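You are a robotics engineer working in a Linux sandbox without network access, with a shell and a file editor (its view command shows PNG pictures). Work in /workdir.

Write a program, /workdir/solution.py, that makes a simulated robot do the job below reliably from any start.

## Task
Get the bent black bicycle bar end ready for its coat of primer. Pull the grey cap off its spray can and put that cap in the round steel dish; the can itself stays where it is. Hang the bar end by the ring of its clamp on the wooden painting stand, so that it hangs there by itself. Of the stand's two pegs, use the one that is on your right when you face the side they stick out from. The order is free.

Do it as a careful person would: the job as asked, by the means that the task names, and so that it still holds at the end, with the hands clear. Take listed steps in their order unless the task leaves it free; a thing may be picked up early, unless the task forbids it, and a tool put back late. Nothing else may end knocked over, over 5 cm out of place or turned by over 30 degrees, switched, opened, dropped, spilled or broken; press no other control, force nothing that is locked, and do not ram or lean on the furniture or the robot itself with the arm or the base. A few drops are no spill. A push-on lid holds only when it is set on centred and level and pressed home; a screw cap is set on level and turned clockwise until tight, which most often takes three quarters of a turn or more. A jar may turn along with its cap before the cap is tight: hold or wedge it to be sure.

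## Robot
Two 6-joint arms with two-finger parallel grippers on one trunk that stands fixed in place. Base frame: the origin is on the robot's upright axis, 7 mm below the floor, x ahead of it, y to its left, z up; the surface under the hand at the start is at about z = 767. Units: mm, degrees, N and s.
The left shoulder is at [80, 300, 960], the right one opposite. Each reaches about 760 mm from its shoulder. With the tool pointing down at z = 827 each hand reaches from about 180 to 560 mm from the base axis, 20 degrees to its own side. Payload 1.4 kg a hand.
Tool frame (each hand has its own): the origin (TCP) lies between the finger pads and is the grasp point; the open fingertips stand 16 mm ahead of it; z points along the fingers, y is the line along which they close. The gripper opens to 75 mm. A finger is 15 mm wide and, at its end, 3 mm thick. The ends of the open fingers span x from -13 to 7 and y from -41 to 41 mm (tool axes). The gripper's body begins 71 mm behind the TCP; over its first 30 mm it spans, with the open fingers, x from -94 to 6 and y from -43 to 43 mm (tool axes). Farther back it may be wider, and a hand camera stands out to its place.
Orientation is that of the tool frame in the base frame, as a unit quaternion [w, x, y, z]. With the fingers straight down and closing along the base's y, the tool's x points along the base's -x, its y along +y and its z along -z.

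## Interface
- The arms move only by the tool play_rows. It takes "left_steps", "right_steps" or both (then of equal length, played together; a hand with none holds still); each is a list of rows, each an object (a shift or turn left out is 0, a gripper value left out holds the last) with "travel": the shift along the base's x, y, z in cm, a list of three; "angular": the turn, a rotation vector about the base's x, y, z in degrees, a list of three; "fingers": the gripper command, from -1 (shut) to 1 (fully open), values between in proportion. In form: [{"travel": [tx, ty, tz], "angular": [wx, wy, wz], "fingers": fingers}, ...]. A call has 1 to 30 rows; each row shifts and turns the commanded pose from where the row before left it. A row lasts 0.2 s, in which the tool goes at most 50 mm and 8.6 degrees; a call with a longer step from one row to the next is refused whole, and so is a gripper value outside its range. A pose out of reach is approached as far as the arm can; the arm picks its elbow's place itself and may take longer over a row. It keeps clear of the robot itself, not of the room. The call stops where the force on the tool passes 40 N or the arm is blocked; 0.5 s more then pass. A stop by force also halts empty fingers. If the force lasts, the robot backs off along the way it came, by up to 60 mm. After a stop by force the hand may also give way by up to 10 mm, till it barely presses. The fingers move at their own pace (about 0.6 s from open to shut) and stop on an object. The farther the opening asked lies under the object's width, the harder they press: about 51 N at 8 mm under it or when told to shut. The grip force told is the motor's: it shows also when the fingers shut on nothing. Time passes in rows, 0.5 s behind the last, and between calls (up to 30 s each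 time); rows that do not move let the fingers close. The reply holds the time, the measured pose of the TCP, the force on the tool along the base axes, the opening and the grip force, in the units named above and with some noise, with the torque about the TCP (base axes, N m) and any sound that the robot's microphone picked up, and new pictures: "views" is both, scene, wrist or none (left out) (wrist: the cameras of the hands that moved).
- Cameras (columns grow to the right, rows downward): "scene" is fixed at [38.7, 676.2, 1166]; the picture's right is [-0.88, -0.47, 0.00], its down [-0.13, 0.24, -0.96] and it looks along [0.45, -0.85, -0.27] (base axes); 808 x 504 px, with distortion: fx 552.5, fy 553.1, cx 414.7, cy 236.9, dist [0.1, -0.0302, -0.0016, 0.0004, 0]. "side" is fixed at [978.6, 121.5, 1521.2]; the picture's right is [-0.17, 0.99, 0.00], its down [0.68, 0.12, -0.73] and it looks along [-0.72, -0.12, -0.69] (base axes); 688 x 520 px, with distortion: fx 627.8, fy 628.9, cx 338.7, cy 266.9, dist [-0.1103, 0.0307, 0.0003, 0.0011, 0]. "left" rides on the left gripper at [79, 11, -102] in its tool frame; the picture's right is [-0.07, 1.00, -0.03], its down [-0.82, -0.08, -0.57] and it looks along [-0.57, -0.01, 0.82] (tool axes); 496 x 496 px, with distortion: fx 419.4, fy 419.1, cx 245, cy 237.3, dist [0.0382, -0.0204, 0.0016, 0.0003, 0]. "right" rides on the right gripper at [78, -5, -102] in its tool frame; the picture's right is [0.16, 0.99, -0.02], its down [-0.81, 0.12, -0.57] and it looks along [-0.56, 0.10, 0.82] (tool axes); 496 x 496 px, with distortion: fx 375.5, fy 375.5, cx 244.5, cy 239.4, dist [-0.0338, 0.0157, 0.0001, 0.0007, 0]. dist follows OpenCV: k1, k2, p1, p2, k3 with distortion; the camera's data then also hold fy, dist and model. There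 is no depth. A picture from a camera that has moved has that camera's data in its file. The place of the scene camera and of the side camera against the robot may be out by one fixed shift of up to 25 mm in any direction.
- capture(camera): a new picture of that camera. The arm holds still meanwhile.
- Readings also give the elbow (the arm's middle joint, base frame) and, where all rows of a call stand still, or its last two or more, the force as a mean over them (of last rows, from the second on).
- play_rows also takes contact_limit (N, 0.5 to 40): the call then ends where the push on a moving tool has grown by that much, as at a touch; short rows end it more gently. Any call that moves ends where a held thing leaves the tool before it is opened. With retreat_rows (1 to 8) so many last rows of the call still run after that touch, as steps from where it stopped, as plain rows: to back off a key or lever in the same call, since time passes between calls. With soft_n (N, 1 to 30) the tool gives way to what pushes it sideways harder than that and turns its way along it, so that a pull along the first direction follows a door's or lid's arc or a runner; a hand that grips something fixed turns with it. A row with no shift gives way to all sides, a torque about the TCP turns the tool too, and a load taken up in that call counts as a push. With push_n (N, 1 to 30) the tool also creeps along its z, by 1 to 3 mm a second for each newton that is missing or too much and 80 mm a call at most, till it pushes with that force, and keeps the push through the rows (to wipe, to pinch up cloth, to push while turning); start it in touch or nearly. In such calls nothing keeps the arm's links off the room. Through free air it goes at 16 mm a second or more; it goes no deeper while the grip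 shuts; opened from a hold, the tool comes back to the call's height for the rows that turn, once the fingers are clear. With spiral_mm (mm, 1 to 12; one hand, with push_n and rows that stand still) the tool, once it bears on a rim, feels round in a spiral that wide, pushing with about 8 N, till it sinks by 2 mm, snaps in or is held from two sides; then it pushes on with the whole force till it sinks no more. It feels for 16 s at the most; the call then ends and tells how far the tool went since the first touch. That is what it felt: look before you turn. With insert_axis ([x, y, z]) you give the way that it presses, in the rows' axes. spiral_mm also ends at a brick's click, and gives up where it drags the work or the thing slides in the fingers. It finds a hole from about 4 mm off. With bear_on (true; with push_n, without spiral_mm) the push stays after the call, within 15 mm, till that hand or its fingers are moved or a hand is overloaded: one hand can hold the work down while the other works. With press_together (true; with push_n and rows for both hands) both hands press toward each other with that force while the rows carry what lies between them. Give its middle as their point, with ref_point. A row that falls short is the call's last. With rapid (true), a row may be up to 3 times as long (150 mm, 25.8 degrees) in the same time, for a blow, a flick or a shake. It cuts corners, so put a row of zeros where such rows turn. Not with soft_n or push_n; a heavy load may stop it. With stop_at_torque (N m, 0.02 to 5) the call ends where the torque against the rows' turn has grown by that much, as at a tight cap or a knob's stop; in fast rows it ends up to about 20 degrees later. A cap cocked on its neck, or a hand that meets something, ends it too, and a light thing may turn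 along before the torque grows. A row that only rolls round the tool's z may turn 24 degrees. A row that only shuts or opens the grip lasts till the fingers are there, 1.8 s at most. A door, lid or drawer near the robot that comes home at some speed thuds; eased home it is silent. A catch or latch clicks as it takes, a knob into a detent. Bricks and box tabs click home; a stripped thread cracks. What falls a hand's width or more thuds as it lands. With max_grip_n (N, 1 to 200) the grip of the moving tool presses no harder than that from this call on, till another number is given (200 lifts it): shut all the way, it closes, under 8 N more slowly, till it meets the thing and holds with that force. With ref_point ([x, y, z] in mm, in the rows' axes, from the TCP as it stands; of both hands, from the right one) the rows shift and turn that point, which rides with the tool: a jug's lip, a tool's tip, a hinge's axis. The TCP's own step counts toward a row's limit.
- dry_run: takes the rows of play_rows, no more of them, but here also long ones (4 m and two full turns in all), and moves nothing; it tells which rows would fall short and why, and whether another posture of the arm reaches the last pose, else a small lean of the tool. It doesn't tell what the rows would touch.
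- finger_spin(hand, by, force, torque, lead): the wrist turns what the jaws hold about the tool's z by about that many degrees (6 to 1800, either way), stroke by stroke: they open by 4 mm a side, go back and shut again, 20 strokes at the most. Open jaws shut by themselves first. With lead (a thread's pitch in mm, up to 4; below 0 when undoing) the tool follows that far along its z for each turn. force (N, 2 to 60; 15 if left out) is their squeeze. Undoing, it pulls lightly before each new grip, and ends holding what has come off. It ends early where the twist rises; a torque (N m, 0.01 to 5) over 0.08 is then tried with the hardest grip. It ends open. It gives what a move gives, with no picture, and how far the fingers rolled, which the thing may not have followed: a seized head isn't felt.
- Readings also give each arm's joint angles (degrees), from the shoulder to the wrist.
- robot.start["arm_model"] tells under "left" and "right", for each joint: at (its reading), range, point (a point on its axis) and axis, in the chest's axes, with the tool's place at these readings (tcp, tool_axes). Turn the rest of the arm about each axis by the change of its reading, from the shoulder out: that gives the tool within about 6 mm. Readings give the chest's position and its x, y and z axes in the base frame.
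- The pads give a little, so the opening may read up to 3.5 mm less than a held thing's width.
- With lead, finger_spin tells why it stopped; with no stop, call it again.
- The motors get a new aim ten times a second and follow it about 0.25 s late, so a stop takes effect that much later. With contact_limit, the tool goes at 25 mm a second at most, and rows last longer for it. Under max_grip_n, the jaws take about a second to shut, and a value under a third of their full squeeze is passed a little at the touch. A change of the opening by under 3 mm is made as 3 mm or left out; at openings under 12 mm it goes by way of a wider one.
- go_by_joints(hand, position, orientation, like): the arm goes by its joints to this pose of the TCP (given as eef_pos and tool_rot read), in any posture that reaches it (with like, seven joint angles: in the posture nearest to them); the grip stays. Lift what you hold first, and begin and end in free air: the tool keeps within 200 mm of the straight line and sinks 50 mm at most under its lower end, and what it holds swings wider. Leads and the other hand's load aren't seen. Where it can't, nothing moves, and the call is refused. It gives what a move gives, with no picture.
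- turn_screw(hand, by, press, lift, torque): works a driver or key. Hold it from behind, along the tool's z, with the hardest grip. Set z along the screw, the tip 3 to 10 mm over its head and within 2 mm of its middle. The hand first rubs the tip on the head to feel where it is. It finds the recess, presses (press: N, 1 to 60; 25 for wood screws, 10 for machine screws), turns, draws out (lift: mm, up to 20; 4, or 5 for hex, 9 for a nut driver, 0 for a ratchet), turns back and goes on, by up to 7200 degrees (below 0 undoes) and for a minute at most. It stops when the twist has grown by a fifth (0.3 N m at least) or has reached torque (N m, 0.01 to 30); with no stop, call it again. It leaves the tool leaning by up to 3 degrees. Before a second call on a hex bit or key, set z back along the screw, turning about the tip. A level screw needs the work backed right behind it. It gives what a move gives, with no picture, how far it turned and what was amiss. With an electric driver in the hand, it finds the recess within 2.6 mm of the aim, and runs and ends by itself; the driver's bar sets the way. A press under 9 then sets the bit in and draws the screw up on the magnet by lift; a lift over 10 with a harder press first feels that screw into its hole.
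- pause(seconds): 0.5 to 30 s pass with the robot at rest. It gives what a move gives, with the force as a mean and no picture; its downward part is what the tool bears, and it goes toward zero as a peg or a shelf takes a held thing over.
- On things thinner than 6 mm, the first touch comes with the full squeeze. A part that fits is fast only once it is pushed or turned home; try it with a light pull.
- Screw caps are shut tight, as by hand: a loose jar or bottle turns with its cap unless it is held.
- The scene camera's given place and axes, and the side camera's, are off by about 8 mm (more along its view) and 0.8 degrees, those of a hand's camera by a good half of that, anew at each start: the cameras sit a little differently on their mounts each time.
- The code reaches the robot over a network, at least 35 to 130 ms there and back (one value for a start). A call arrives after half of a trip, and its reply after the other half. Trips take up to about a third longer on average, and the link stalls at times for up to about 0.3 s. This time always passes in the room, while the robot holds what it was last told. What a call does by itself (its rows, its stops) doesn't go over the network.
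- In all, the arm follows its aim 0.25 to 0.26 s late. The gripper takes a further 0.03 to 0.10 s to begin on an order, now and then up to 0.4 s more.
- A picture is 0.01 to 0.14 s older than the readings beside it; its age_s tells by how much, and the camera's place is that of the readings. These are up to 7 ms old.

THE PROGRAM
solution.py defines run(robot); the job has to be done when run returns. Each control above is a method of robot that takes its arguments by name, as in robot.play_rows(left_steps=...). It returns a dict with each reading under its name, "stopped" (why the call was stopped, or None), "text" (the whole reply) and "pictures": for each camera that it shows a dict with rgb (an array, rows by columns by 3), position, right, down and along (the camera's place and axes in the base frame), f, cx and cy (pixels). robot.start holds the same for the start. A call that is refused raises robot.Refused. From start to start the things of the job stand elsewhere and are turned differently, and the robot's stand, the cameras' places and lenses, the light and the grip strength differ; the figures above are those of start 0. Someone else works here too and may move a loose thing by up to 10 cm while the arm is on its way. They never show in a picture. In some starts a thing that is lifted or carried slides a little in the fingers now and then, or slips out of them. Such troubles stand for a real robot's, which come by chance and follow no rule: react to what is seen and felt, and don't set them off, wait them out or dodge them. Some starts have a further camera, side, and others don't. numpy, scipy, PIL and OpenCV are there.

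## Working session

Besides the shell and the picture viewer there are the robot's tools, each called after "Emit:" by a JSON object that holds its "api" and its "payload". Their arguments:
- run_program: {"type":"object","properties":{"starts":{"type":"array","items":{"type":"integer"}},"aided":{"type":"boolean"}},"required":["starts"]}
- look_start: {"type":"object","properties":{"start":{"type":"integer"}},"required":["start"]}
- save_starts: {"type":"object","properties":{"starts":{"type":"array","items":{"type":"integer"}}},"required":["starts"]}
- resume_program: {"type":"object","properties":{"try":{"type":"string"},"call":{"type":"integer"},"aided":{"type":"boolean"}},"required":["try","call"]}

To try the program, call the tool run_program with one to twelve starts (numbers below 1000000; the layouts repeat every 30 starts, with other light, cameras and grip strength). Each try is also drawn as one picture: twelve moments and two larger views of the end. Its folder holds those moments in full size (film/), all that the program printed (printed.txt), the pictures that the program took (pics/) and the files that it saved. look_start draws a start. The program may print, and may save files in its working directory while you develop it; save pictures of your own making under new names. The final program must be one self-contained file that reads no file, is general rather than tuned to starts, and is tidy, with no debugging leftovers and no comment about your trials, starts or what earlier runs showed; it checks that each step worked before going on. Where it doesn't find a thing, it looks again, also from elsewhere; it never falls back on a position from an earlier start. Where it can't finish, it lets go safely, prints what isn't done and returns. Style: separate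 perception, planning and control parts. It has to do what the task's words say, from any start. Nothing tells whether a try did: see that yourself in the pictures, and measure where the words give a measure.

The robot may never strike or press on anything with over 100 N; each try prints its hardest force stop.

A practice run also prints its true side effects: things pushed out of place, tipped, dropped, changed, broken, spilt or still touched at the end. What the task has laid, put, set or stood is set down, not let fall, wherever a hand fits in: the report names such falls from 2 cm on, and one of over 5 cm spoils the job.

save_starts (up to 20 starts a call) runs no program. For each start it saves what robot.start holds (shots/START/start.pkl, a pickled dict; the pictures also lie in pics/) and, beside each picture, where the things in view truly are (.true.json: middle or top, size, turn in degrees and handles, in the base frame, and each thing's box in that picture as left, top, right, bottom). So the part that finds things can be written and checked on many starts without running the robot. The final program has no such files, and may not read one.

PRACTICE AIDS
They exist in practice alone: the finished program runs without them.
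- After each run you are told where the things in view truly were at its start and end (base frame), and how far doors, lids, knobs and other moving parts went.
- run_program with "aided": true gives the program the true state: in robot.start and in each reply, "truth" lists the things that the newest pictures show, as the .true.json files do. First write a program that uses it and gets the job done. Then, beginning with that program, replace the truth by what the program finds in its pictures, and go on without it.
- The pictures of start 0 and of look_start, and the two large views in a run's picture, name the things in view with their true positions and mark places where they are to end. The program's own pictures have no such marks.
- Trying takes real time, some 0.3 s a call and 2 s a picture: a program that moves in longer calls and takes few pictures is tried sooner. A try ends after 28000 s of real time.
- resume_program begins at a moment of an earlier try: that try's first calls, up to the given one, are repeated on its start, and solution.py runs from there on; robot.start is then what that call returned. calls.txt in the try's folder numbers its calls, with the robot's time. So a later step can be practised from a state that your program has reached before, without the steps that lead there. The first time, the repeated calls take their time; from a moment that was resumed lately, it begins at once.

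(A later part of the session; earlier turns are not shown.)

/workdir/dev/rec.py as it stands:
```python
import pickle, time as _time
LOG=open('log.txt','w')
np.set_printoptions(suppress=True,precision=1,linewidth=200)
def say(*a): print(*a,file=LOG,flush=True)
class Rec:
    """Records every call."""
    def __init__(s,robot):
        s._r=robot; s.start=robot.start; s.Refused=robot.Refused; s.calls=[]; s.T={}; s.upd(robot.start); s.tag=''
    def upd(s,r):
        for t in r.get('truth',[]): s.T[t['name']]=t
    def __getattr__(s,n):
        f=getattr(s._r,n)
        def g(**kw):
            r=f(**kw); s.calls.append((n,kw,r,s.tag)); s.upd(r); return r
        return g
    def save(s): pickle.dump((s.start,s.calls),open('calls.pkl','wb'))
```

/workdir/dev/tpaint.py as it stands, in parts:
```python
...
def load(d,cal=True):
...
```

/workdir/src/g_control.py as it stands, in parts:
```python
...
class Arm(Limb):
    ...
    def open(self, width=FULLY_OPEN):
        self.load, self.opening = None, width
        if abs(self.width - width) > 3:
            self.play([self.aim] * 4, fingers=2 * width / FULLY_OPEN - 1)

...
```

Emit:
{"api": "run_program", "payload": {"starts": [157,159,169,170,171,172,174,175,177,179]}}

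```text
start 157: the program ran to its end; ended at 518 s after 187 calls; force stops 0; side effects: none; picture: runs/022_start157/film.png
truly, at the start (base frame, mm): grey primer spray can middle [498.0, -28.0, 838.0], turned 160.0 degrees; grey primer can cap middle [498.0, -28.0, 930.0], turned 160.0 degrees; steel parts dish middle [419.0, -165.0, 773.0], turned -80.0 degrees; right bar end middle [542.0, 223.0, 765.0], turned 177.0 degrees; right dowel top [665.0, -81.0, 1011.0], turned -164.0 degrees; hex key middle [363.0, -448.0, 753.0], turned -112.0 degrees; bar of polishing compound middle [436.0, -494.0, 763.0], turned -94.0 degrees; gloss blue spray can middle [620.0, 346.0, 838.0], turned -107.0 degrees; gloss blue can cap middle [620.0, 346.0, 930.0], turned -107.0 degrees; polishing mop middle [625.0, -366.0, 774.0], turned -130.0 degrees; gloss red spray can middle [602.0, 474.0, 838.0], turned -67.0 degrees; gloss red can cap middle [602.0, 474.0, 930.0], turned -67.0 degrees; pinch bolt middle [630.0, 190.0, 772.0], turned 177.0 degrees; sanding block middle [489.0, -643.0, 766.0], turned -62.0 degrees; painting stand middle [732.0, -62.0, 896.0], turned -164.0 degrees; blue rag middle [805.0, 227.0, 752.0], its own corners [[725.0, 297.0, 752.0], [736.0, 148.0, 752.0], [884.0, 159.0, 752.0], [874.0, 306.0, 752.0]], 100% lying open
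truly, at the end (base frame, mm): grey primer spray can middle [498.0, -28.0, 838.0], turned 160.0 degrees; grey primer can cap middle [420.0, -163.0, 788.0], turned 149.0 degrees; steel parts dish middle [419.0, -165.0, 773.0], turned -80.0 degrees; right bar end middle [664.0, -76.0, 930.0], turned 65.0 degrees; right dowel top [665.0, -81.0, 1011.0], turned -164.0 degrees; hex key middle [363.0, -448.0, 753.0], turned -112.0 degrees; bar of polishing compound middle [436.0, -494.0, 763.0], turned -94.0 degrees; gloss red can cap middle [602.0, 474.0, 930.0], turned -67.0 degrees; gloss blue can cap middle [620.0, 346.0, 930.0], turned -107.0 degrees; gloss red spray can middle [602.0, 474.0, 838.0], turned -67.0 degrees; gloss blue spray can middle [620.0, 346.0, 838.0], turned -107.0 degrees; grey primer spray nozzle middle [498.0, -28.0, 936.0], slid to -0.0 (shut 0.0, open 3.0)
truly, parts that move: grey primer spray nozzle slides from 0 (shut) to 3 (open) mm: -0 at the start, -0 to -0 on the way, -0 at the end; table vice screw turns from -634 (shut) to 2336 (open) degrees: 0 at the start, 0 to 0 on the way, 0 at the end
The job is done.

start 159: the program ran to its end; ended at 439 s after 162 calls; force stops 0; side effects: none; picture: runs/022_start159/film.png
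truly, at the start (base frame, mm): grey primer spray can middle [470.0, 148.0, 849.0], turned 165.0 degrees; grey primer can cap middle [470.0, 148.0, 941.0], turned 165.0 degrees; steel parts dish middle [419.0, -203.0, 783.0], turned -154.0 degrees; right bar end middle [529.0, 244.0, 776.0], turned -176.0 degrees; right dowel top [695.0, -40.0, 1022.0], turned -159.0 degrees; hex key middle [396.0, -471.0, 764.0], turned -112.0 degrees; bar of polishing compound middle [507.0, -456.0, 774.0], turned -82.0 degrees; gloss blue spray can middle [604.0, 398.0, 849.0], turned -143.0 degrees; gloss blue can cap middle [604.0, 398.0, 941.0], turned -143.0 degrees; pinch bolt middle [621.0, 223.0, 783.0], turned -176.0 degrees; gloss red spray can middle [575.0, 509.0, 849.0], turned -49.0 degrees; gloss red can cap middle [575.0, 509.0, 941.0], turned -49.0 degrees; polishing mop middle [693.0, -259.0, 785.0], turned -63.0 degrees; sanding block middle [522.0, -648.0, 777.0], turned -52.0 degrees; blue rag middle [796.0, 285.0, 763.0], its own corners [[710.0, 347.0, 763.0], [735.0, 199.0, 763.0], [882.0, 224.0, 763.0], [858.0, 370.0, 763.0]], 100% lying open
truly, at the end (base frame, mm): grey primer spray can middle [470.0, 148.0, 849.0], turned 165.0 degrees; grey primer can cap middle [423.0, -204.0, 798.0], turned 132.0 degrees; steel parts dish middle [419.0, -203.0, 783.0], turned -154.0 degrees; right bar end middle [686.0, -10.0, 943.0], turned 64.0 degrees; right dowel top [695.0, -40.0, 1022.0], turned -159.0 degrees; grey primer spray nozzle middle [470.0, 148.0, 947.0], slid to -0.0 (shut 0.0, open 3.0); hex key middle [396.0, -471.0, 764.0], turned -112.0 degrees; gloss blue can cap middle [604.0, 398.0, 941.0], turned -143.0 degrees; gloss red can cap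 middle [575.0, 509.0, 941.0], turned -49.0 degrees; bar of polishing compound middle [507.0, -456.0, 774.0], turned -82.0 degrees; gloss blue spray can middle [604.0, 398.0, 849.0], turned -143.0 degrees; gloss red spray can middle [575.0, 509.0, 849.0], turned -49.0 degrees
truly, parts that move: table vice screw turns from -634 (shut) to 2336 (open) degrees: 0 at the start, 0 to 0 on the way, 0 at the end; grey primer spray nozzle slides from 0 (shut) to 3 (open) mm: -0 at the start, -0 to -0 on the way, -0 at the end
The job is done.

start 169: the program ran to its end; ended at 499 s after 166 calls; force stops 0; side effects: none; picture: runs/022_start169/film.png
truly, at the start (base frame, mm): grey primer spray can middle [452.0, 205.0, 849.0], turned -63.0 degrees; grey primer can cap middle [452.0, 205.0, 940.0], turned -63.0 degrees; steel parts dish middle [368.0, 60.0, 784.0], turned -62.0 degrees; right bar end middle [231.0, 484.0, 776.0], turned -145.0 degrees; right dowel top [537.0, 352.0, 1022.0], turned -118.0 degrees; hex key middle [549.0, -211.0, 764.0], turned -44.0 degrees; pinch bolt middle [321.0, 512.0, 782.0], turned -145.0 degrees; bar of polishing compound middle [617.0, -119.0, 774.0], turned -45.0 degrees; painting stand middle [571.0, 414.0, 906.0], turned -118.0 degrees; gloss blue spray can middle [200.0, 623.0, 849.0], turned -32.0 degrees; gloss blue can cap middle [200.0, 623.0, 940.0], turned -32.0 degrees; sanding block middle [752.0, -176.0, 776.0], turned -94.0 degrees; blue rag middle [422.0, 663.0, 762.0], its own corners [[316.0, 661.0, 762.0], [423.0, 557.0, 762.0], [527.0, 664.0, 762.0], [422.0, 768.0, 762.0]], 100% lying open; polishing mop middle [686.0, 137.0, 785.0], turned -48.0 degrees
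truly, at the end (base frame, mm): grey primer spray can middle [452.0, 206.0, 849.0], turned -64.0 degrees; grey primer can cap middle [373.0, 58.0, 799.0], turned -28.0 degrees; steel parts dish middle [368.0, 60.0, 784.0], turned -62.0 degrees; right bar end middle [509.0, 369.0, 943.0], turned 125.0 degrees; right dowel top [537.0, 352.0, 1022.0], turned -118.0 degrees; pinch bolt middle [533.0, 351.0, 1032.0], turned 125.0 degrees; grey primer spray nozzle middle [452.0, 206.0, 947.0], slid to -0.0 (shut 0.0, open 3.0); gloss blue can cap middle [200.0, 623.0, 940.0], turned -32.0 degrees; gloss blue spray can middle [200.0, 623.0, 849.0], turned -32.0 degrees; painting stand middle [571.0, 414.0, 906.0], turned -118.0 degrees; gloss red can cap middle [122.0, 727.0, 940.0], turned -20.0 degrees; hex key middle [549.0, -211.0, 764.0], turned -44.0 degrees; blue rag middle [422.0, 663.0, 762.0], its own corners [[316.0, 661.0, 762.0], [423.0, 557.0, 762.0], [527.0, 664.0, 762.0], [422.0, 768.0, 762.0]], 100% lying open; gloss red spray can middle [122.0, 727.0, 849.0], turned -20.0 degrees
truly, parts that move: table vice screw turns from -634 (shut) to 2336 (open) degrees: 0 at the start, 0 to 0 on the way, 0 at the end; grey primer spray nozzle slides from 0 (shut) to 3 (open) mm: -0 at the start, -0 to -0 on the way, -0 at the end
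The job is done.

start 170: the program ran to its end; ended at 410 s after 145 calls; force stops 0; side effects: none; picture: runs/022_start170/film.png
truly, at the start (base frame, mm): grey primer spray can middle [463.0, -134.0, 842.0], turned -68.0 degrees; grey primer can cap middle [463.0, -134.0, 933.0], turned -68.0 degrees; steel parts dish middle [601.0, -170.0, 775.0], turned -151.0 degrees; right bar end middle [402.0, 194.0, 769.0], turned -148.0 degrees; right dowel top [710.0, 59.0, 1015.0], turned -125.0 degrees; pinch bolt middle [494.0, 218.0, 775.0], turned -148.0 degrees; gloss blue spray can middle [374.0, 358.0, 842.0], turned -50.0 degrees; gloss blue can cap middle [374.0, 358.0, 933.0], turned -50.0 degrees; blue rag middle [618.0, 379.0, 755.0], its own corners [[512.0, 381.0, 755.0], [616.0, 274.0, 755.0], [723.0, 378.0, 755.0], [620.0, 484.0, 755.0]], 100% lying open; gloss red spray can middle [319.0, 442.0, 842.0], turned -52.0 degrees; gloss red can cap middle [319.0, 442.0, 933.0], turned -52.0 degrees; painting stand middle [749.0, 117.0, 899.0], turned -125.0 degrees; hex key middle [692.0, -446.0, 757.0], turned -62.0 degrees; bar of polishing compound middle [785.0, -387.0, 767.0], turned -49.0 degrees
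truly, at the end (base frame, mm): grey primer spray can middle [463.0, -134.0, 842.0], turned -68.0 degrees; grey primer can cap middle [604.0, -170.0, 791.0], turned -63.0 degrees; steel parts dish middle [601.0, -170.0, 775.0], turned -151.0 degrees; right bar end middle [693.0, 73.0, 935.0], turned 120.0 degrees; right dowel top [710.0, 59.0, 1015.0], turned -125.0 degrees; gloss red can cap middle [319.0, 442.0, 933.0], turned -52.0 degrees; gloss blue can cap middle [374.0, 358.0, 933.0], turned -50.0 degrees; gloss red spray can middle [319.0, 442.0, 842.0], turned -52.0 degrees; gloss blue spray can middle [374.0, 358.0, 842.0], turned -50.0 degrees; grey primer spray nozzle middle [463.0, -134.0, 940.0], slid to -0.0 (shut 0.0, open 3.0)
truly, parts that move: grey primer spray nozzle slides from 0 (shut) to 3 (open) mm: -0 at the start, -0 to -0 on the way, -0 at the end
The job is done.

start 171: the program ran to its end; ended at 502 s after 178 calls; force stops 0; side effects: none; picture: runs/022_start171/film.png
truly, at the start (base frame, mm): grey primer spray can middle [436.0, -75.0, 845.0], turned -175.0 degrees; grey primer can cap middle [436.0, -75.0, 937.0], turned -175.0 degrees; steel parts dish middle [369.0, -339.0, 778.0], turned -67.0 degrees; right bar end middle [505.0, 185.0, 772.0], turned 178.0 degrees; right dowel top [618.0, -120.0, 1018.0], turned -164.0 degrees; polishing mop middle [507.0, -310.0, 781.0], turned -118.0 degrees; gloss blue spray can middle [602.0, 325.0, 845.0], turned -135.0 degrees; gloss blue can cap middle [602.0, 325.0, 937.0], turned -135.0 degrees; bar of polishing compound middle [349.0, -517.0, 770.0], turned -100.0 degrees; hex key middle [261.0, -461.0, 760.0], turned -81.0 degrees; gloss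 red spray can middle [611.0, 438.0, 845.0], turned -98.0 degrees; gloss red can cap middle [611.0, 438.0, 937.0], turned -98.0 degrees; pinch bolt middle [594.0, 154.0, 778.0], turned 178.0 degrees; painting stand middle [685.0, -101.0, 903.0], turned -164.0 degrees; sanding block middle [337.0, -681.0, 773.0], turned -110.0 degrees; blue rag middle [775.0, 173.0, 759.0], its own corners [[700.0, 249.0, 759.0], [699.0, 100.0, 759.0], [848.0, 99.0, 759.0], [850.0, 246.0, 759.0]], 100% lying open
truly, at the end (base frame, mm): grey primer spray can middle [436.0, -75.0, 845.0], turned -175.0 degrees; grey primer can cap middle [368.0, -338.0, 794.0], turned 129.0 degrees; steel parts dish middle [369.0, -339.0, 778.0], turned -67.0 degrees; right bar end middle [620.0, -124.0, 936.0], turned 85.0 degrees; right dowel top [618.0, -120.0, 1018.0], turned -164.0 degrees; hex key middle [261.0, -461.0, 760.0], turned -81.0 degrees; bar of polishing compound middle [349.0, -517.0, 770.0], turned -100.0 degrees; gloss blue can cap middle [602.0, 325.0, 937.0], turned -135.0 degrees; gloss red can cap middle [611.0, 438.0, 937.0], turned -98.0 degrees; grey primer spray nozzle middle [436.0, -75.0, 943.0], slid to -0.0 (shut 0.0, open 3.0); polishing mop middle [507.0, -310.0, 781.0], turned -118.0 degrees; gloss blue spray can middle [602.0, 325.0, 845.0], turned -135.0 degrees; gloss red spray can middle [611.0, 438.0, 845.0], turned -98.0 degrees; pinch bolt middle [625.0, -153.0, 1026.0], turned 85.0 degrees; sanding block middle [337.0, -681.0, 773.0], turned -110.0 degrees
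truly, parts that move: table vice screw turns from -634 (shut) to 2336 (open) degrees: 0 at the start, 0 to 0 on the way, 0 at the end; grey primer spray nozzle slides from 0 (shut) to 3 (open) mm: -0 at the start, -0 to -0 on the way, -0 at the end
The job is done.

start 172: the program ran to its end; ended at 874 s after 305 calls; force stops 0; side effects: none; picture: runs/022_start172/film.png
truly, at the start (base frame, mm): grey primer spray can middle [449.0, 67.0, 849.0], turned 64.0 degrees; grey primer can cap middle [449.0, 67.0, 940.0], turned 64.0 degrees; steel parts dish middle [416.0, -224.0, 783.0], turned -91.0 degrees; right bar end middle [566.0, 220.0, 775.0], turned 179.0 degrees; right dowel top [716.0, -86.0, 1021.0], turned -165.0 degrees; hex key middle [393.0, -438.0, 764.0], turned 37.0 degrees; bar of polishing compound middle [472.0, -461.0, 774.0], turned -97.0 degrees; gloss blue spray can middle [658.0, 356.0, 849.0], turned -58.0 degrees; gloss blue can cap middle [658.0, 356.0, 940.0], turned -58.0 degrees; polishing mop middle [643.0, -348.0, 784.0], turned -36.0 degrees; pinch bolt middle [655.0, 190.0, 782.0], turned 179.0 degrees; gloss red spray can middle [662.0, 480.0, 849.0], turned -137.0 degrees; gloss red can cap middle [662.0, 480.0, 940.0], turned -137.0 degrees; sanding block middle [411.0, -655.0, 776.0], turned -130.0 degrees; painting stand middle [784.0, -68.0, 906.0], turned -165.0 degrees
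truly, at the end (base frame, mm): grey primer spray can middle [449.0, 67.0, 849.0], turned 65.0 degrees; grey primer can cap middle [423.0, -233.0, 799.0], turned 30.0 degrees; steel parts dish middle [416.0, -224.0, 783.0], turned -91.0 degrees; right bar end middle [533.0, -4.0, 775.0], turned -112.0 degrees; right dowel top [716.0, -86.0, 1021.0], turned -165.0 degrees; hex key middle [393.0, -438.0, 764.0], turned 37.0 degrees; bar of polishing compound middle [472.0, -461.0, 774.0], turned -97.0 degrees; grey primer spray nozzle middle [449.0, 67.0, 946.0], slid to -0.0 (shut 0.0, open 3.0); gloss blue can cap middle [658.0, 356.0, 940.0], turned -58.0 degrees; gloss red can cap middle [662.0, 480.0, 940.0], turned -137.0 degrees; sanding block middle [411.0, -655.0, 776.0], turned -130.0 degrees; gloss blue spray can middle [658.0, 356.0, 849.0], turned -58.0 degrees
truly, parts that move: grey primer spray nozzle slides from 0 (shut) to 3 (open) mm: -0 at the start, -0 to -0 on the way, -0 at the end; table vice screw turns from -634 (shut) to 2336 (open) degrees: 0 at the start, 0 to 0 on the way, 0 at the end; table vice jaw slides from -7 (shut) to 26 (open) mm: 0 at the start, 0 to 0 on the way, 0 at the end; drill chuck turns from 0 (shut) to 360 (open) degrees: 0 at the start, 0 to 0 on the way, 0 at the end
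Setback in hanging the bar end on the right peg: something holds the right hand back.
Setback in hanging the bar end on the right peg: something holds the right hand back.
Setback in hanging the bar end on the right peg: something holds the right hand back.
Setback in hanging the bar end on the right peg: something holds the right hand back.
Setback in hanging the bar end on the right peg: something holds the right hand back.
Setback in hanging the bar end on the right peg: something holds the right hand back.
Not done: hanging the bar end on the right peg.

start 174: the program ran to its end; ended at 469 s after 166 calls; force stops 0; side effects: none; picture: runs/022_start174/film.png
truly, at the start (base frame, mm): grey primer spray can middle [584.0, -66.0, 838.0], turned 104.0 degrees; grey primer can cap middle [584.0, -66.0, 929.0], turned 104.0 degrees; steel parts dish middle [595.0, -229.0, 772.0], turned -120.0 degrees; right bar end middle [394.0, 205.0, 765.0], turned -135.0 degrees; right dowel top [707.0, 97.0, 1011.0], turned -117.0 degrees; pinch bolt middle [478.0, 249.0, 771.0], turned -135.0 degrees; gloss blue spray can middle [370.0, 383.0, 838.0], turned -46.0 degrees; gloss blue can cap middle [370.0, 383.0, 929.0], turned -46.0 degrees; blue rag middle [588.0, 411.0, 751.0], its own corners [[482.0, 408.0, 751.0], [590.0, 305.0, 751.0], [693.0, 413.0, 751.0], [586.0, 516.0, 751.0]], 100% lying open; gloss red spray can middle [268.0, 466.0, 838.0], turned -40.0 degrees; gloss red can cap middle [268.0, 466.0, 929.0], turned -40.0 degrees; painting stand middle [738.0, 160.0, 895.0], turned -117.0 degrees; hex key middle [727.0, -405.0, 753.0], turned -26.0 degrees; bar of polishing compound middle [805.0, -352.0, 763.0], turned -45.0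 degrees; polishing mop middle [816.0, -193.0, 773.0], turned -45.0 degrees
truly, at the end (base frame, mm): grey primer spray can middle [584.0, -65.0, 838.0], turned 105.0 degrees; grey primer can cap middle [602.0, -228.0, 788.0], turned 81.0 degrees; steel parts dish middle [595.0, -229.0, 772.0], turned -120.0 degrees; right bar end middle [692.0, 107.0, 930.0], turned 102.0 degrees; right dowel top [707.0, 97.0, 1011.0], turned -117.0 degrees; gloss blue can cap middle [370.0, 383.0, 929.0], turned -46.0 degrees; gloss red can cap middle [268.0, 466.0, 929.0], turned -40.0 degrees; gloss blue spray can middle [370.0, 383.0, 838.0], turned -46.0 degrees; gloss red spray can middle [268.0, 466.0, 838.0], turned -40.0 degrees; blue rag middle [588.0, 411.0, 751.0], its own corners [[482.0, 408.0, 751.0], [590.0, 305.0, 751.0], [693.0, 413.0, 751.0], [586.0, 516.0, 751.0]], 100% lying open; grey primer spray nozzle middle [584.0, -65.0, 935.0], slid to -0.0 (shut 0.0, open 3.0)
truly, parts that move: grey primer spray nozzle slides from 0 (shut) to 3 (open) mm: -0 at the start, -0 to -0 on the way, -0 at the end
The job is done.

start 175: the program ran to its end; ended at 404 s after 146 calls; force stops 0; side effects: none; picture: runs/022_start175/film.png
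truly, at the start (base frame, mm): grey primer spray can middle [330.0, -72.0, 839.0], turned -135.0 degrees; grey primer can cap middle [330.0, -72.0, 930.0], turned -135.0 degrees; steel parts dish middle [370.0, -256.0, 773.0], turned 154.0 degrees; right bar end middle [501.0, 260.0, 766.0], turned 174.0 degrees; right dowel top [634.0, -44.0, 1012.0], turned -161.0 degrees; polishing mop middle [512.0, -294.0, 774.0], turned -93.0 degrees; bar of polishing compound middle [384.0, -427.0, 764.0], turned -88.0 degrees; hex key middle [304.0, -393.0, 754.0], turned 108.0 degrees; gloss blue spray can middle [580.0, 399.0, 839.0], turned -125.0 degrees; gloss blue can cap middle [580.0, 399.0, 930.0], turned -125.0 degrees; pinch bolt middle [587.0, 222.0, 772.0], turned 174.0 degrees; gloss red spray can middle [590.0, 505.0, 839.0], turned -38.0 degrees; sanding block middle [428.0, -573.0, 766.0], turned -91.0 degrees; painting stand middle [701.0, -22.0, 896.0], turned -161.0 degrees; blue rag middle [780.0, 257.0, 752.0], its own corners [[703.0, 330.0, 752.0], [707.0, 180.0, 752.0], [856.0, 185.0, 752.0], [853.0, 333.0, 752.0]], 100% lying open; table vice screw middle [800.0, -417.0, 943.0], turned to 0.0 degrees (shut -634.0, open 2336.0)
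truly, at the end (base frame, mm): grey primer spray can middle [330.0, -72.0, 839.0], turned -135.0 degrees; grey primer can cap middle [370.0, -257.0, 788.0], turned 144.0 degrees; steel parts dish middle [370.0, -256.0, 773.0], turned 154.0 degrees; right bar end middle [633.0, -34.0, 931.0], turned 62.0 degrees; right dowel top [634.0, -44.0, 1012.0], turned -161.0 degrees; hex key middle [304.0, -393.0, 754.0], turned 108.0 degrees; bar of polishing compound middle [384.0, -427.0, 764.0], turned -88.0 degrees; grey primer spray nozzle middle [330.0, -72.0, 936.0], slid to -0.0 (shut 0.0, open 3.0); gloss blue can cap middle [580.0, 399.0, 930.0], turned -125.0 degrees; gloss blue spray can middle [580.0, 399.0, 839.0], turned -125.0 degrees; sanding block middle [428.0, -573.0, 766.0], turned -91.0 degrees; polishing mop middle [512.0, -294.0, 774.0], turned -93.0 degrees
truly, parts that move: table vice screw turns from -634 (shut) to 2336 (open) degrees: 0 at the start, 0 to 0 on the way, 0 at the end; grey primer spray nozzle slides from 0 (shut) to 3 (open) mm: -0 at the start, -0 to -0 on the way, -0 at the end; table vice jaw slides from -7 (shut) to 26 (open) mm: 0 at the start, 0 to 0 on the way, 0 at the end; drill table slides from 0 (shut) to 200 (open) mm: -0 at the start, -0 to -0 on the way, -0 at the end
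The job is done.

start 177: the program ran to its end; ended at 430 s after 154 calls; force stops 0; side effects: none; picture: runs/022_start177/film.png
truly, at the start (base frame, mm): grey primer spray can middle [452.0, 30.0, 845.0], turned 34.0 degrees; grey primer can cap middle [452.0, 30.0, 936.0], turned 34.0 degrees; steel parts dish middle [387.0, -105.0, 777.0], turned 70.0 degrees; right bar end middle [521.0, 194.0, 772.0], turned 170.0 degrees; right dowel top [650.0, -93.0, 1018.0], turned -168.0 degrees; gloss blue spray can middle [599.0, 348.0, 845.0], turned -150.0 degrees; hex key middle [321.0, -444.0, 760.0], turned -104.0 degrees; gloss blue can cap middle [599.0, 348.0, 936.0], turned -150.0 degrees; bar of polishing compound middle [407.0, -489.0, 770.0], turned -96.0 degrees; polishing mop middle [587.0, -310.0, 780.0], turned -55.0 degrees; gloss red spray can middle [603.0, 450.0, 845.0], turned -151.0 degrees; gloss red can cap middle [603.0, 450.0, 936.0], turned -151.0 degrees; pinch bolt middle [605.0, 151.0, 778.0], turned 170.0 degrees; sanding block middle [430.0, -656.0, 772.0], turned -123.0 degrees; painting stand middle [718.0, -78.0, 902.0], turned -168.0 degrees; blue rag middle [788.0, 202.0, 758.0], its own corners [[711.0, 274.0, 758.0], [715.0, 125.0, 758.0], [864.0, 130.0, 758.0], [860.0, 278.0, 758.0]], 100% lying open
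truly, at the end (base frame, mm): grey primer spray can middle [452.0, 30.0, 845.0], turned 34.0 degrees; grey primer can cap middle [393.0, -104.0, 793.0], turned 9.0 degrees; steel parts dish middle [387.0, -105.0, 777.0], turned 70.0 degrees; right bar end middle [645.0, -61.0, 938.0], turned 76.0 degrees; right dowel top [650.0, -93.0, 1018.0], turned -168.0 degrees; hex key middle [321.0, -444.0, 760.0], turned -104.0 degrees; gloss blue can cap middle [599.0, 348.0, 936.0], turned -150.0 degrees; bar of polishing compound middle [407.0, -489.0, 770.0], turned -96.0 degrees; gloss red can cap middle [603.0, 450.0, 936.0], turned -151.0 degrees; gloss blue spray can middle [599.0, 348.0, 845.0], turned -150.0 degrees; gloss red spray can middle [603.0, 450.0, 845.0], turned -151.0 degrees; grey primer spray nozzle middle [452.0, 30.0, 942.0], slid to -0.0 (shut 0.0, open 3.0); polishing mop middle [587.0, -310.0, 780.0], turned -55.0 degrees; sanding block middle [430.0, -656.0, 772.0], turned -123.0 degrees
truly, parts that move: grey primer spray nozzle slides from 0 (shut) to 3 (open) mm: -0 at the start, -0 to -0 on the way, -0 at the end; table vice screw turns from -634 (shut) to 2336 (open) degrees: 0 at the start, 0 to 0 on the way, 0 at the end
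The job is done.

start 179: the program ran to its end; ended at 530 s after 200 calls; force stops 0; side effects: none; picture: runs/022_start179/film.png
truly, at the start (base frame, mm): grey primer spray can middle [447.0, 31.0, 853.0], turned 166.0 degrees; grey primer can cap middle [447.0, 31.0, 944.0], turned 166.0 degrees; steel parts dish middle [374.0, -156.0, 788.0], turned -78.0 degrees; right bar end middle [497.0, 299.0, 780.0], turned -180.0 degrees; right dowel top [681.0, -8.0, 1026.0], turned -154.0 degrees; bar of polishing compound middle [458.0, -424.0, 778.0], turned -89.0 degrees; hex key middle [402.0, -426.0, 768.0], turned -113.0 degrees; pinch bolt middle [587.0, 271.0, 786.0], turned -180.0 degrees; gloss blue spray can middle [572.0, 450.0, 853.0], turned -126.0 degrees; gloss blue can cap middle [572.0, 450.0, 944.0], turned -126.0 degrees; gloss red can cap middle [568.0, 542.0, 944.0], turned -52.0 degrees; sanding block middle [455.0, -590.0, 781.0], turned -72.0 degrees; polishing mop middle [674.0, -192.0, 789.0], turned -35.0 degrees; blue rag middle [778.0, 321.0, 766.0], its own corners [[693.0, 385.0, 766.0], [714.0, 237.0, 766.0], [861.0, 258.0, 766.0], [841.0, 405.0, 766.0]], 100% lying open
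truly, at the end (base frame, mm): grey primer spray can middle [448.0, 31.0, 853.0], turned 166.0 degrees; grey primer can cap middle [378.0, -152.0, 803.0], turned 159.0 degrees; steel parts dish middle [374.0, -156.0, 788.0], turned -78.0 degrees; right bar end middle [673.0, 14.0, 946.0], turned 85.0 degrees; right dowel top [681.0, -8.0, 1026.0], turned -154.0 degrees; hex key middle [402.0, -426.0, 768.0], turned -113.0 degrees; gloss blue can cap middle [572.0, 450.0, 944.0], turned -126.0 degrees; bar of polishing compound middle [458.0, -424.0, 778.0], turned -89.0 degrees; gloss red can cap middle [568.0, 542.0, 944.0], turned -52.0 degrees; gloss blue spray can middle [572.0, 450.0, 853.0], turned -126.0 degrees; grey primer spray nozzle middle [448.0, 31.0, 951.0], slid to -0.0 (shut 0.0, open 3.0); sanding block middle [455.0, -590.0, 781.0], turned -72.0 degrees
truly, parts that move: grey primer spray nozzle slides from 0 (shut) to 3 (open) mm: -0 at the start, -0 to -0 on the way, -0 at the end; table vice screw turns from -634 (shut) to 2336 (open) degrees: 0 at the start, 0 to 0 on the way, 0 at the end; table vice jaw slides from -7 (shut) to 26 (open) mm: 0 at the start, 0 to 0 on the way, 0 at the end; drill table slides from 0 (shut) to 200 (open) mm: -0 at the start, -0 to -0 on the way, -0 at the end
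Setback in hanging the bar end on the right peg: the ring does not slide along the peg.
The job is done.
```

```bash
cd /workdir; python3 dev/sm.py 022 | cut -c1-260
```

```text
157 | hold l | #56 pop@8.0 | bar l x140 [0 14] via [485 105] | move l [-5.9 0.9 -12. ] | bar r x141 [16  0] | move r [-5.5 -6.1 -19.4] | H 80 30 0 54 | R2[-1 -41  -4] | R2[-2 -19   1] | R2[-2 -1 -2] | R2[1 53  1] | END #187 83
159 | hold r | #59 pop@14.0 
   #66 load 0.79/0.61 [-0.3 -0.2 -0.5] [0.3 5.1 -0.3] z3.6 v16 | move l [2.8 -4.8 12.7] | bar l x48 [-16  13] | move l [-2.7 0.7 -11.2] | H 10 10 0 34 | R2[-4 -43  -1] | R2[0 -19   0] | R2[-2 -4  0] | R2[0 34  0] | END #162 72
169 | hold r | #75 pop@8.0 | bar l x48 [-16 -12] | H 30 20 8 34 | R2[-1 -42   7] | R2[1 -20  -1] | R2[0 -3 -2] | R2[-1 33 -1] | END #166 158
170 | hold l | #57 pop@15.5 | bar l x138 [-16  27] | H 10 10 8 45 | R2[-4 -40   2] | R2[0 -20   0] | R2[0 -3  0] | R2[1 46  0] | END #145 73
171 | hold l | #58 pop@14.0 
   #69 load 0.75/0.59 [-0.8 0. -1.8] [-0.1 -6. 0. ] z6.9 v19 | bar l x140 [0 14] via [425 165] | bar r x140 [0 28] | move r [-3.9 -4.8 -18. ] | H 80 50 0 54 | R2[0 -44  -3] | R2[0 -21  -1] | R2[-1 -1  2] | R2[0 55  0] 
   #177 see l bar end True 0.80/0.97 [624.9 -151.3 1006.5] d [2.9 -18.8 -4.4] tilt 89.1 v52 | END #178 94
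172 | hold l 
   #59 SETBACK the right arm did not finish a move: stopped in row 2 (right hand): the arm was blocked; the commanded pose is now the measured one 
   #68 see r dish False 0.47/0.14 [416. -223.9 759.6] d [0. 0. 0.] tilt 0.0 v18 
   #73 see r dish False 0.17/0.21 [415.3 -235.3 766.4] d [0. 0. 0.] tilt 1.4 v21 | bar l x140 [0 28] via [485 -105] | move l [3.3 -3.2 15.5] | bar r x140 [0 14] | H 0 0 0 45 | R2[-3 -44  -7] 
   #161 SETBACK something holds the right hand back | H 10 10 0 45 | settle r 6 [0.2 0.8 -5.5] | R2[-4 -38  -7] 
   #191 SETBACK something holds the right hand back | H 10 10 0 45 
   #208 SETBACK something holds the right hand back | H 10 10 0 45 | settle r 6 [0. -0.1 -4.5] | R2[-4 -37  -6] | settle r 6 [0.3 0.2 -5. ] 
   #242 SETBACK something holds the right hand back | H 10 10 0 54 
   #259 SETBACK something holds the right hand back | H 10 10 0 45 | settle r 6 [0.1 -0.1 -4. ] | R2[-5 -37  -6] | settle r 6 [0.5 -0.1 -5.9] 
   #293 SETBACK something holds the right hand back | END #305 89
174 | hold l | #57 pop@18.5 
   #64 load 0.81/0.59 [0.2 0.3 -0.6] [0.6 8.3 -0.6] z3.0 v16 | bar l x74 [0 14] via [425  45] | bar l x138 [-16  27] | H 0 0 8 45 | R2[0 -37   0] | R2[-2 -20   1] | R2[1 -3  1] | R2[0 46  1] | END #166 77
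175 | hold l | #53 pop@8.0 | bar l x140 [0 14] | H 30 30 0 45 | R2[-3 -40   0] | R2[-4 -21  -2] | R2[1 -18  -2] | R2[-2 -4  2] | R2[0 46  0] 
   #145 see r bar end True 0.84/0.97 [639.6 -63.1 999.9] d [6.7 -14.1 -7.8] tilt 88.0 v51 | END #146 77
177 | hold l | #59 pop@17.0 | bar l x48 [0 14] | H 10 10 8 34 | R2[-4 -39  -1] | R2[1 -19   1] | R2[0 -4  0] | R2[1 34  0] | END #154 70
179 | hold l | #63 pop@17.0 
   #70 load 0.74/0.64 [0.4 0.1 0.3] [0.5 6.4 -0.4] z4.5 v16 | bar l x48 [-16   0] | H 0 0 0 34 | R2[-1 -37  -1] | R2[-2 -21  -3] | R2[0 -20  -1] 
   #145 SETBACK the ring does not slide along the peg | move l [-0.3 -7.7 -11.1] | H 0 0 8 45 | R2[-4 -44  -1] | R2[-1 -20   1] | R2[0 -2 -2] | R2[-1 46  1] | END #200 84
```

```bash
cd /workdir/runs; p(){ echo == $1; sed -n "/$2/,\$p" 022_start$1/log.txt | grep -vE "^   (slow)" | sed -E 's/ +/ /g; s/\[ /[/g' | head -$3 | cut -c1-200; }; p 179 "PLAN 0 0 0" 17; cat ../dev/lag.py; python3 - <<'E'
import pickle
st,c=pickle.load(open('022_start172/calls.pkl','rb'))
for i in [57,58,59,60]+list(range(152,162)):
    n,k,r,_=c[i]
    if n=='play_rows': print(i,list(k),r['right_eef_pos'],r['right_joint angles'],r['right_force'],r.get('heard'))
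E
```

```text
== 179
PLAN 0 0 0 34 [array([294.4, 173.5, 84. ]), array([293.3, 182.4, -65.4])]
 settle l 2 [-0.4 -0.6 -0.3]
#121 load 0.75/0.35 [0. -0. 0.] [-0. 0. -0.] z4.3 v30
#121 REL 2 ring [-1.1 -37.4 -1.2] dload [-1.7 -0.1 0.1] [-0.3 -1.8 -0.1] dpeg [-2.8 2.8 3. ] v31 0.65/0.36 0.80/0.19 v32 0.73/0.91 0.85/0.34 v33 0.70/0.95 0.80/0.44
 settle l 4 [-0.5 0.2 -0.5]
 move l [-0.8 0.7 6.5]
 settle l 6 [-0.1 0.4 -2.8]
#135 load 0.76/0.35 [1.1 0.4 0.2] [-1. 1.6 -0.2] z4.8 v34
#135 REL 2 ring [-1.9 -21.2 -2.8] dload [-0.9 -0.4 -0.2] [1. -1.5 0.3] dpeg [-1.3 -1.7 -0.3] v35 0.67/0.36 0.80/0.15 v36 0.71/0.92 0.81/0.44 v37 0.67/0.90 0.84/0.33
 settle l 4 [0. -0.5 -0.2]
#143 load 0.67/0.36 [-0. -0. 0.] [-0. 0. -0.] z6.0 v38
#143 REL 2 ring [-0.5 -20. -0.7] dload [-0. -0.1 0. ] [0.4 -0. 0.1] dpeg [-0.3 -0.9 0.5] v39 0.67/0.36 0.79/0.16 v40 0.67/0.89 0.84/0.33 v41 0.71/0.91 0.81/0.44
 move l [-0.2 1.3 6.9]
 move l [0.4 9. 7.5]
#145 SETBACK the ring does not slide along the peg
 move l [-0.3 -7.7 -11.1]
#151 see r stand True 0.74/0.85 [748.6 27.2 765.4] d [2.2 4.1 -2.7] tilt 0.4 v42 
"""lag.py RUN a b : per call, the tracking miss and the least true gaps along the commanded rows"""
from tplan import *
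import pickle,re
np.set_printoptions(suppress=True,precision=0,linewidth=190)
d=sys.argv[1]; a,b=map(int,sys.argv[2:4]); st,calls=pickle.load(open(d+'/calls.pkl','rb')); s=int(d.split('start')[-1].strip('/'))
sc=true_things(truth(s%30)); cal=[l for l in open(d+'/log.txt') if l.startswith('CAL')][0]; n=np.array(re.findall(r'-?\d+\.?\d*',cal),float)
for t in sc.things.values(): t.pose=shifted(t.pose,Z*(n[0]-sc.table))
del sc.things['bar']
def rd(r,h): return make_pose(r[h+'_eef_pos'],Rotation.from_quat(np.roll(r[h+'_tool_rot'],-1)).as_matrix())
L={h:Limb(st['arm_model'][h],np.array(st['chest position'])) for h in HANDS}; cmd={h:rd(st,h) for h in HANDS}
L['left'].errors=n[1:7],n[7:10]; L['right'].errors=n[10:16],n[16:19]
for i,(nm,kw,r,_) in enumerate(calls,1):
    for h in HANDS:
        rows=kw.get(h+'_steps'); g=[]
        if not rows: continue
        for j,row in enumerate(rows):
            cmd[h]=make_pose(origin(cmd[h])+10*np.array(row['travel']),rotation(row['angular'])@cmd[h][:3,:3])
            if a<=i<=b:
                parts=L[h].balls(L[h].solve(cmd[h]),r[h+'_gripper_width'])
                g+=[(round(t.gap(p)),k,'THU'[pi],j) for k,t in sc.things.items() for pi,p in enumerate(parts)]
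        if a<=i<=b: print(i,h[0],len(rows),'t%d'%r['time_s'],origin(rd(r,h)),'lag',*difference(cmd[h],rd(r,h)),'w',r[h+'_gripper_width'],min(g),r['stopped'] or '',r.get('heard',''))
57 ['right_steps', 'left_steps'] [453.4, 63.9, 946.5] [41.8, 29.8, 0.0, 82.9, 23.2, 86.8, -0.6] [-5.6, -4.3, -12.6] None
58 ['right_steps', 'left_steps'] [457.8, 67.2, 964.7] [41.9, 28.7, 0.0, 81.9, 22.9, 86.9, -0.9] [0.8, 0.7, 1.3] pop
59 ['left_steps'] [457.7, 67.2, 964.6] [41.9, 28.7, 0.0, 81.9, 22.9, 86.9, -0.8] [1.1, 1.5, 2.5] None
60 ['right_steps'] [451.5, 64.7, 997.3] [42.0, 30.0, 0.0, 70.5, 36.6, 86.7, -0.1] [-2.7, -2.4, -3.3] None
152 ['left_steps'] [689.2, 40.0, 873.3] [32.5, 75.3, 0.0, 65.9, -57.1, 119.6, 55.2] [1.3, 1.3, -2.2] None
155 ['right_steps'] [687.4, 32.5, 874.7] [31.6, 73.5, 0.0, 69.3, -58.1, 118.1, 57.4] [4.4, 4.2, -5.5] None
156 ['right_steps'] [686.2, 31.6, 872.3] [31.5, 73.3, 0.0, 69.9, -58.3, 117.6, 56.9] [3.4, 2.3, -2.7] None
157 ['right_steps'] [686.5, 31.0, 872.9] [31.5, 73.4, 0.0, 69.9, -58.4, 117.9, 56.9] [-0.3, -0.2, -3.3] None
158 ['right_steps'] [686.6, 31.2, 873.3] [31.5, 73.4, 0.0, 69.8, -58.4, 117.9, 56.9] [-1.5, -0.3, -1.7] None
159 ['right_steps'] [686.6, 31.2, 873.4] [31.5, 73.4, 0.0, 69.8, -58.4, 117.9, 56.9] [-0.9, -1.0, -2.3] None
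160 ['right_steps'] [686.8, 31.1, 873.1] [31.5, 73.3, 0.0, 69.8, -58.2, 117.9, 56.8] [-1.5, 0.0, -3.8] None
161 ['left_steps'] [686.7, 31.2, 873.1] [31.5, 73.3, 0.0, 69.8, -58.2, 117.9, 56.8] [-0.9, -1.3, -3.2] None
```

```bash
cd /workdir && wc -l src/*.py && cat dev/build.sh
```

```text
   105 src/a_geometry.py
   131 src/b_solids.py
   148 src/c_things.py
   209 src/d_view.py
   416 src/e_scene.py
   396 src/f_planning.py
   172 src/g_control.py
   546 src/h_job.py
    65 src/kinematics.py
  2188 total
cd /workdir
F="src/a_geometry.py src/kinematics.py src/b_solids.py src/c_things.py src/d_view.py src/e_scene.py src/f_planning.py src/g_control.py src/h_job.py"
if [ "$1" = dev ]; then python3 dev/mk.py $F dev/rec.py dev/hooks.py; else python3 dev/mk.py $F; fi
python3 dev/lint.py; wc -l solution.py
```

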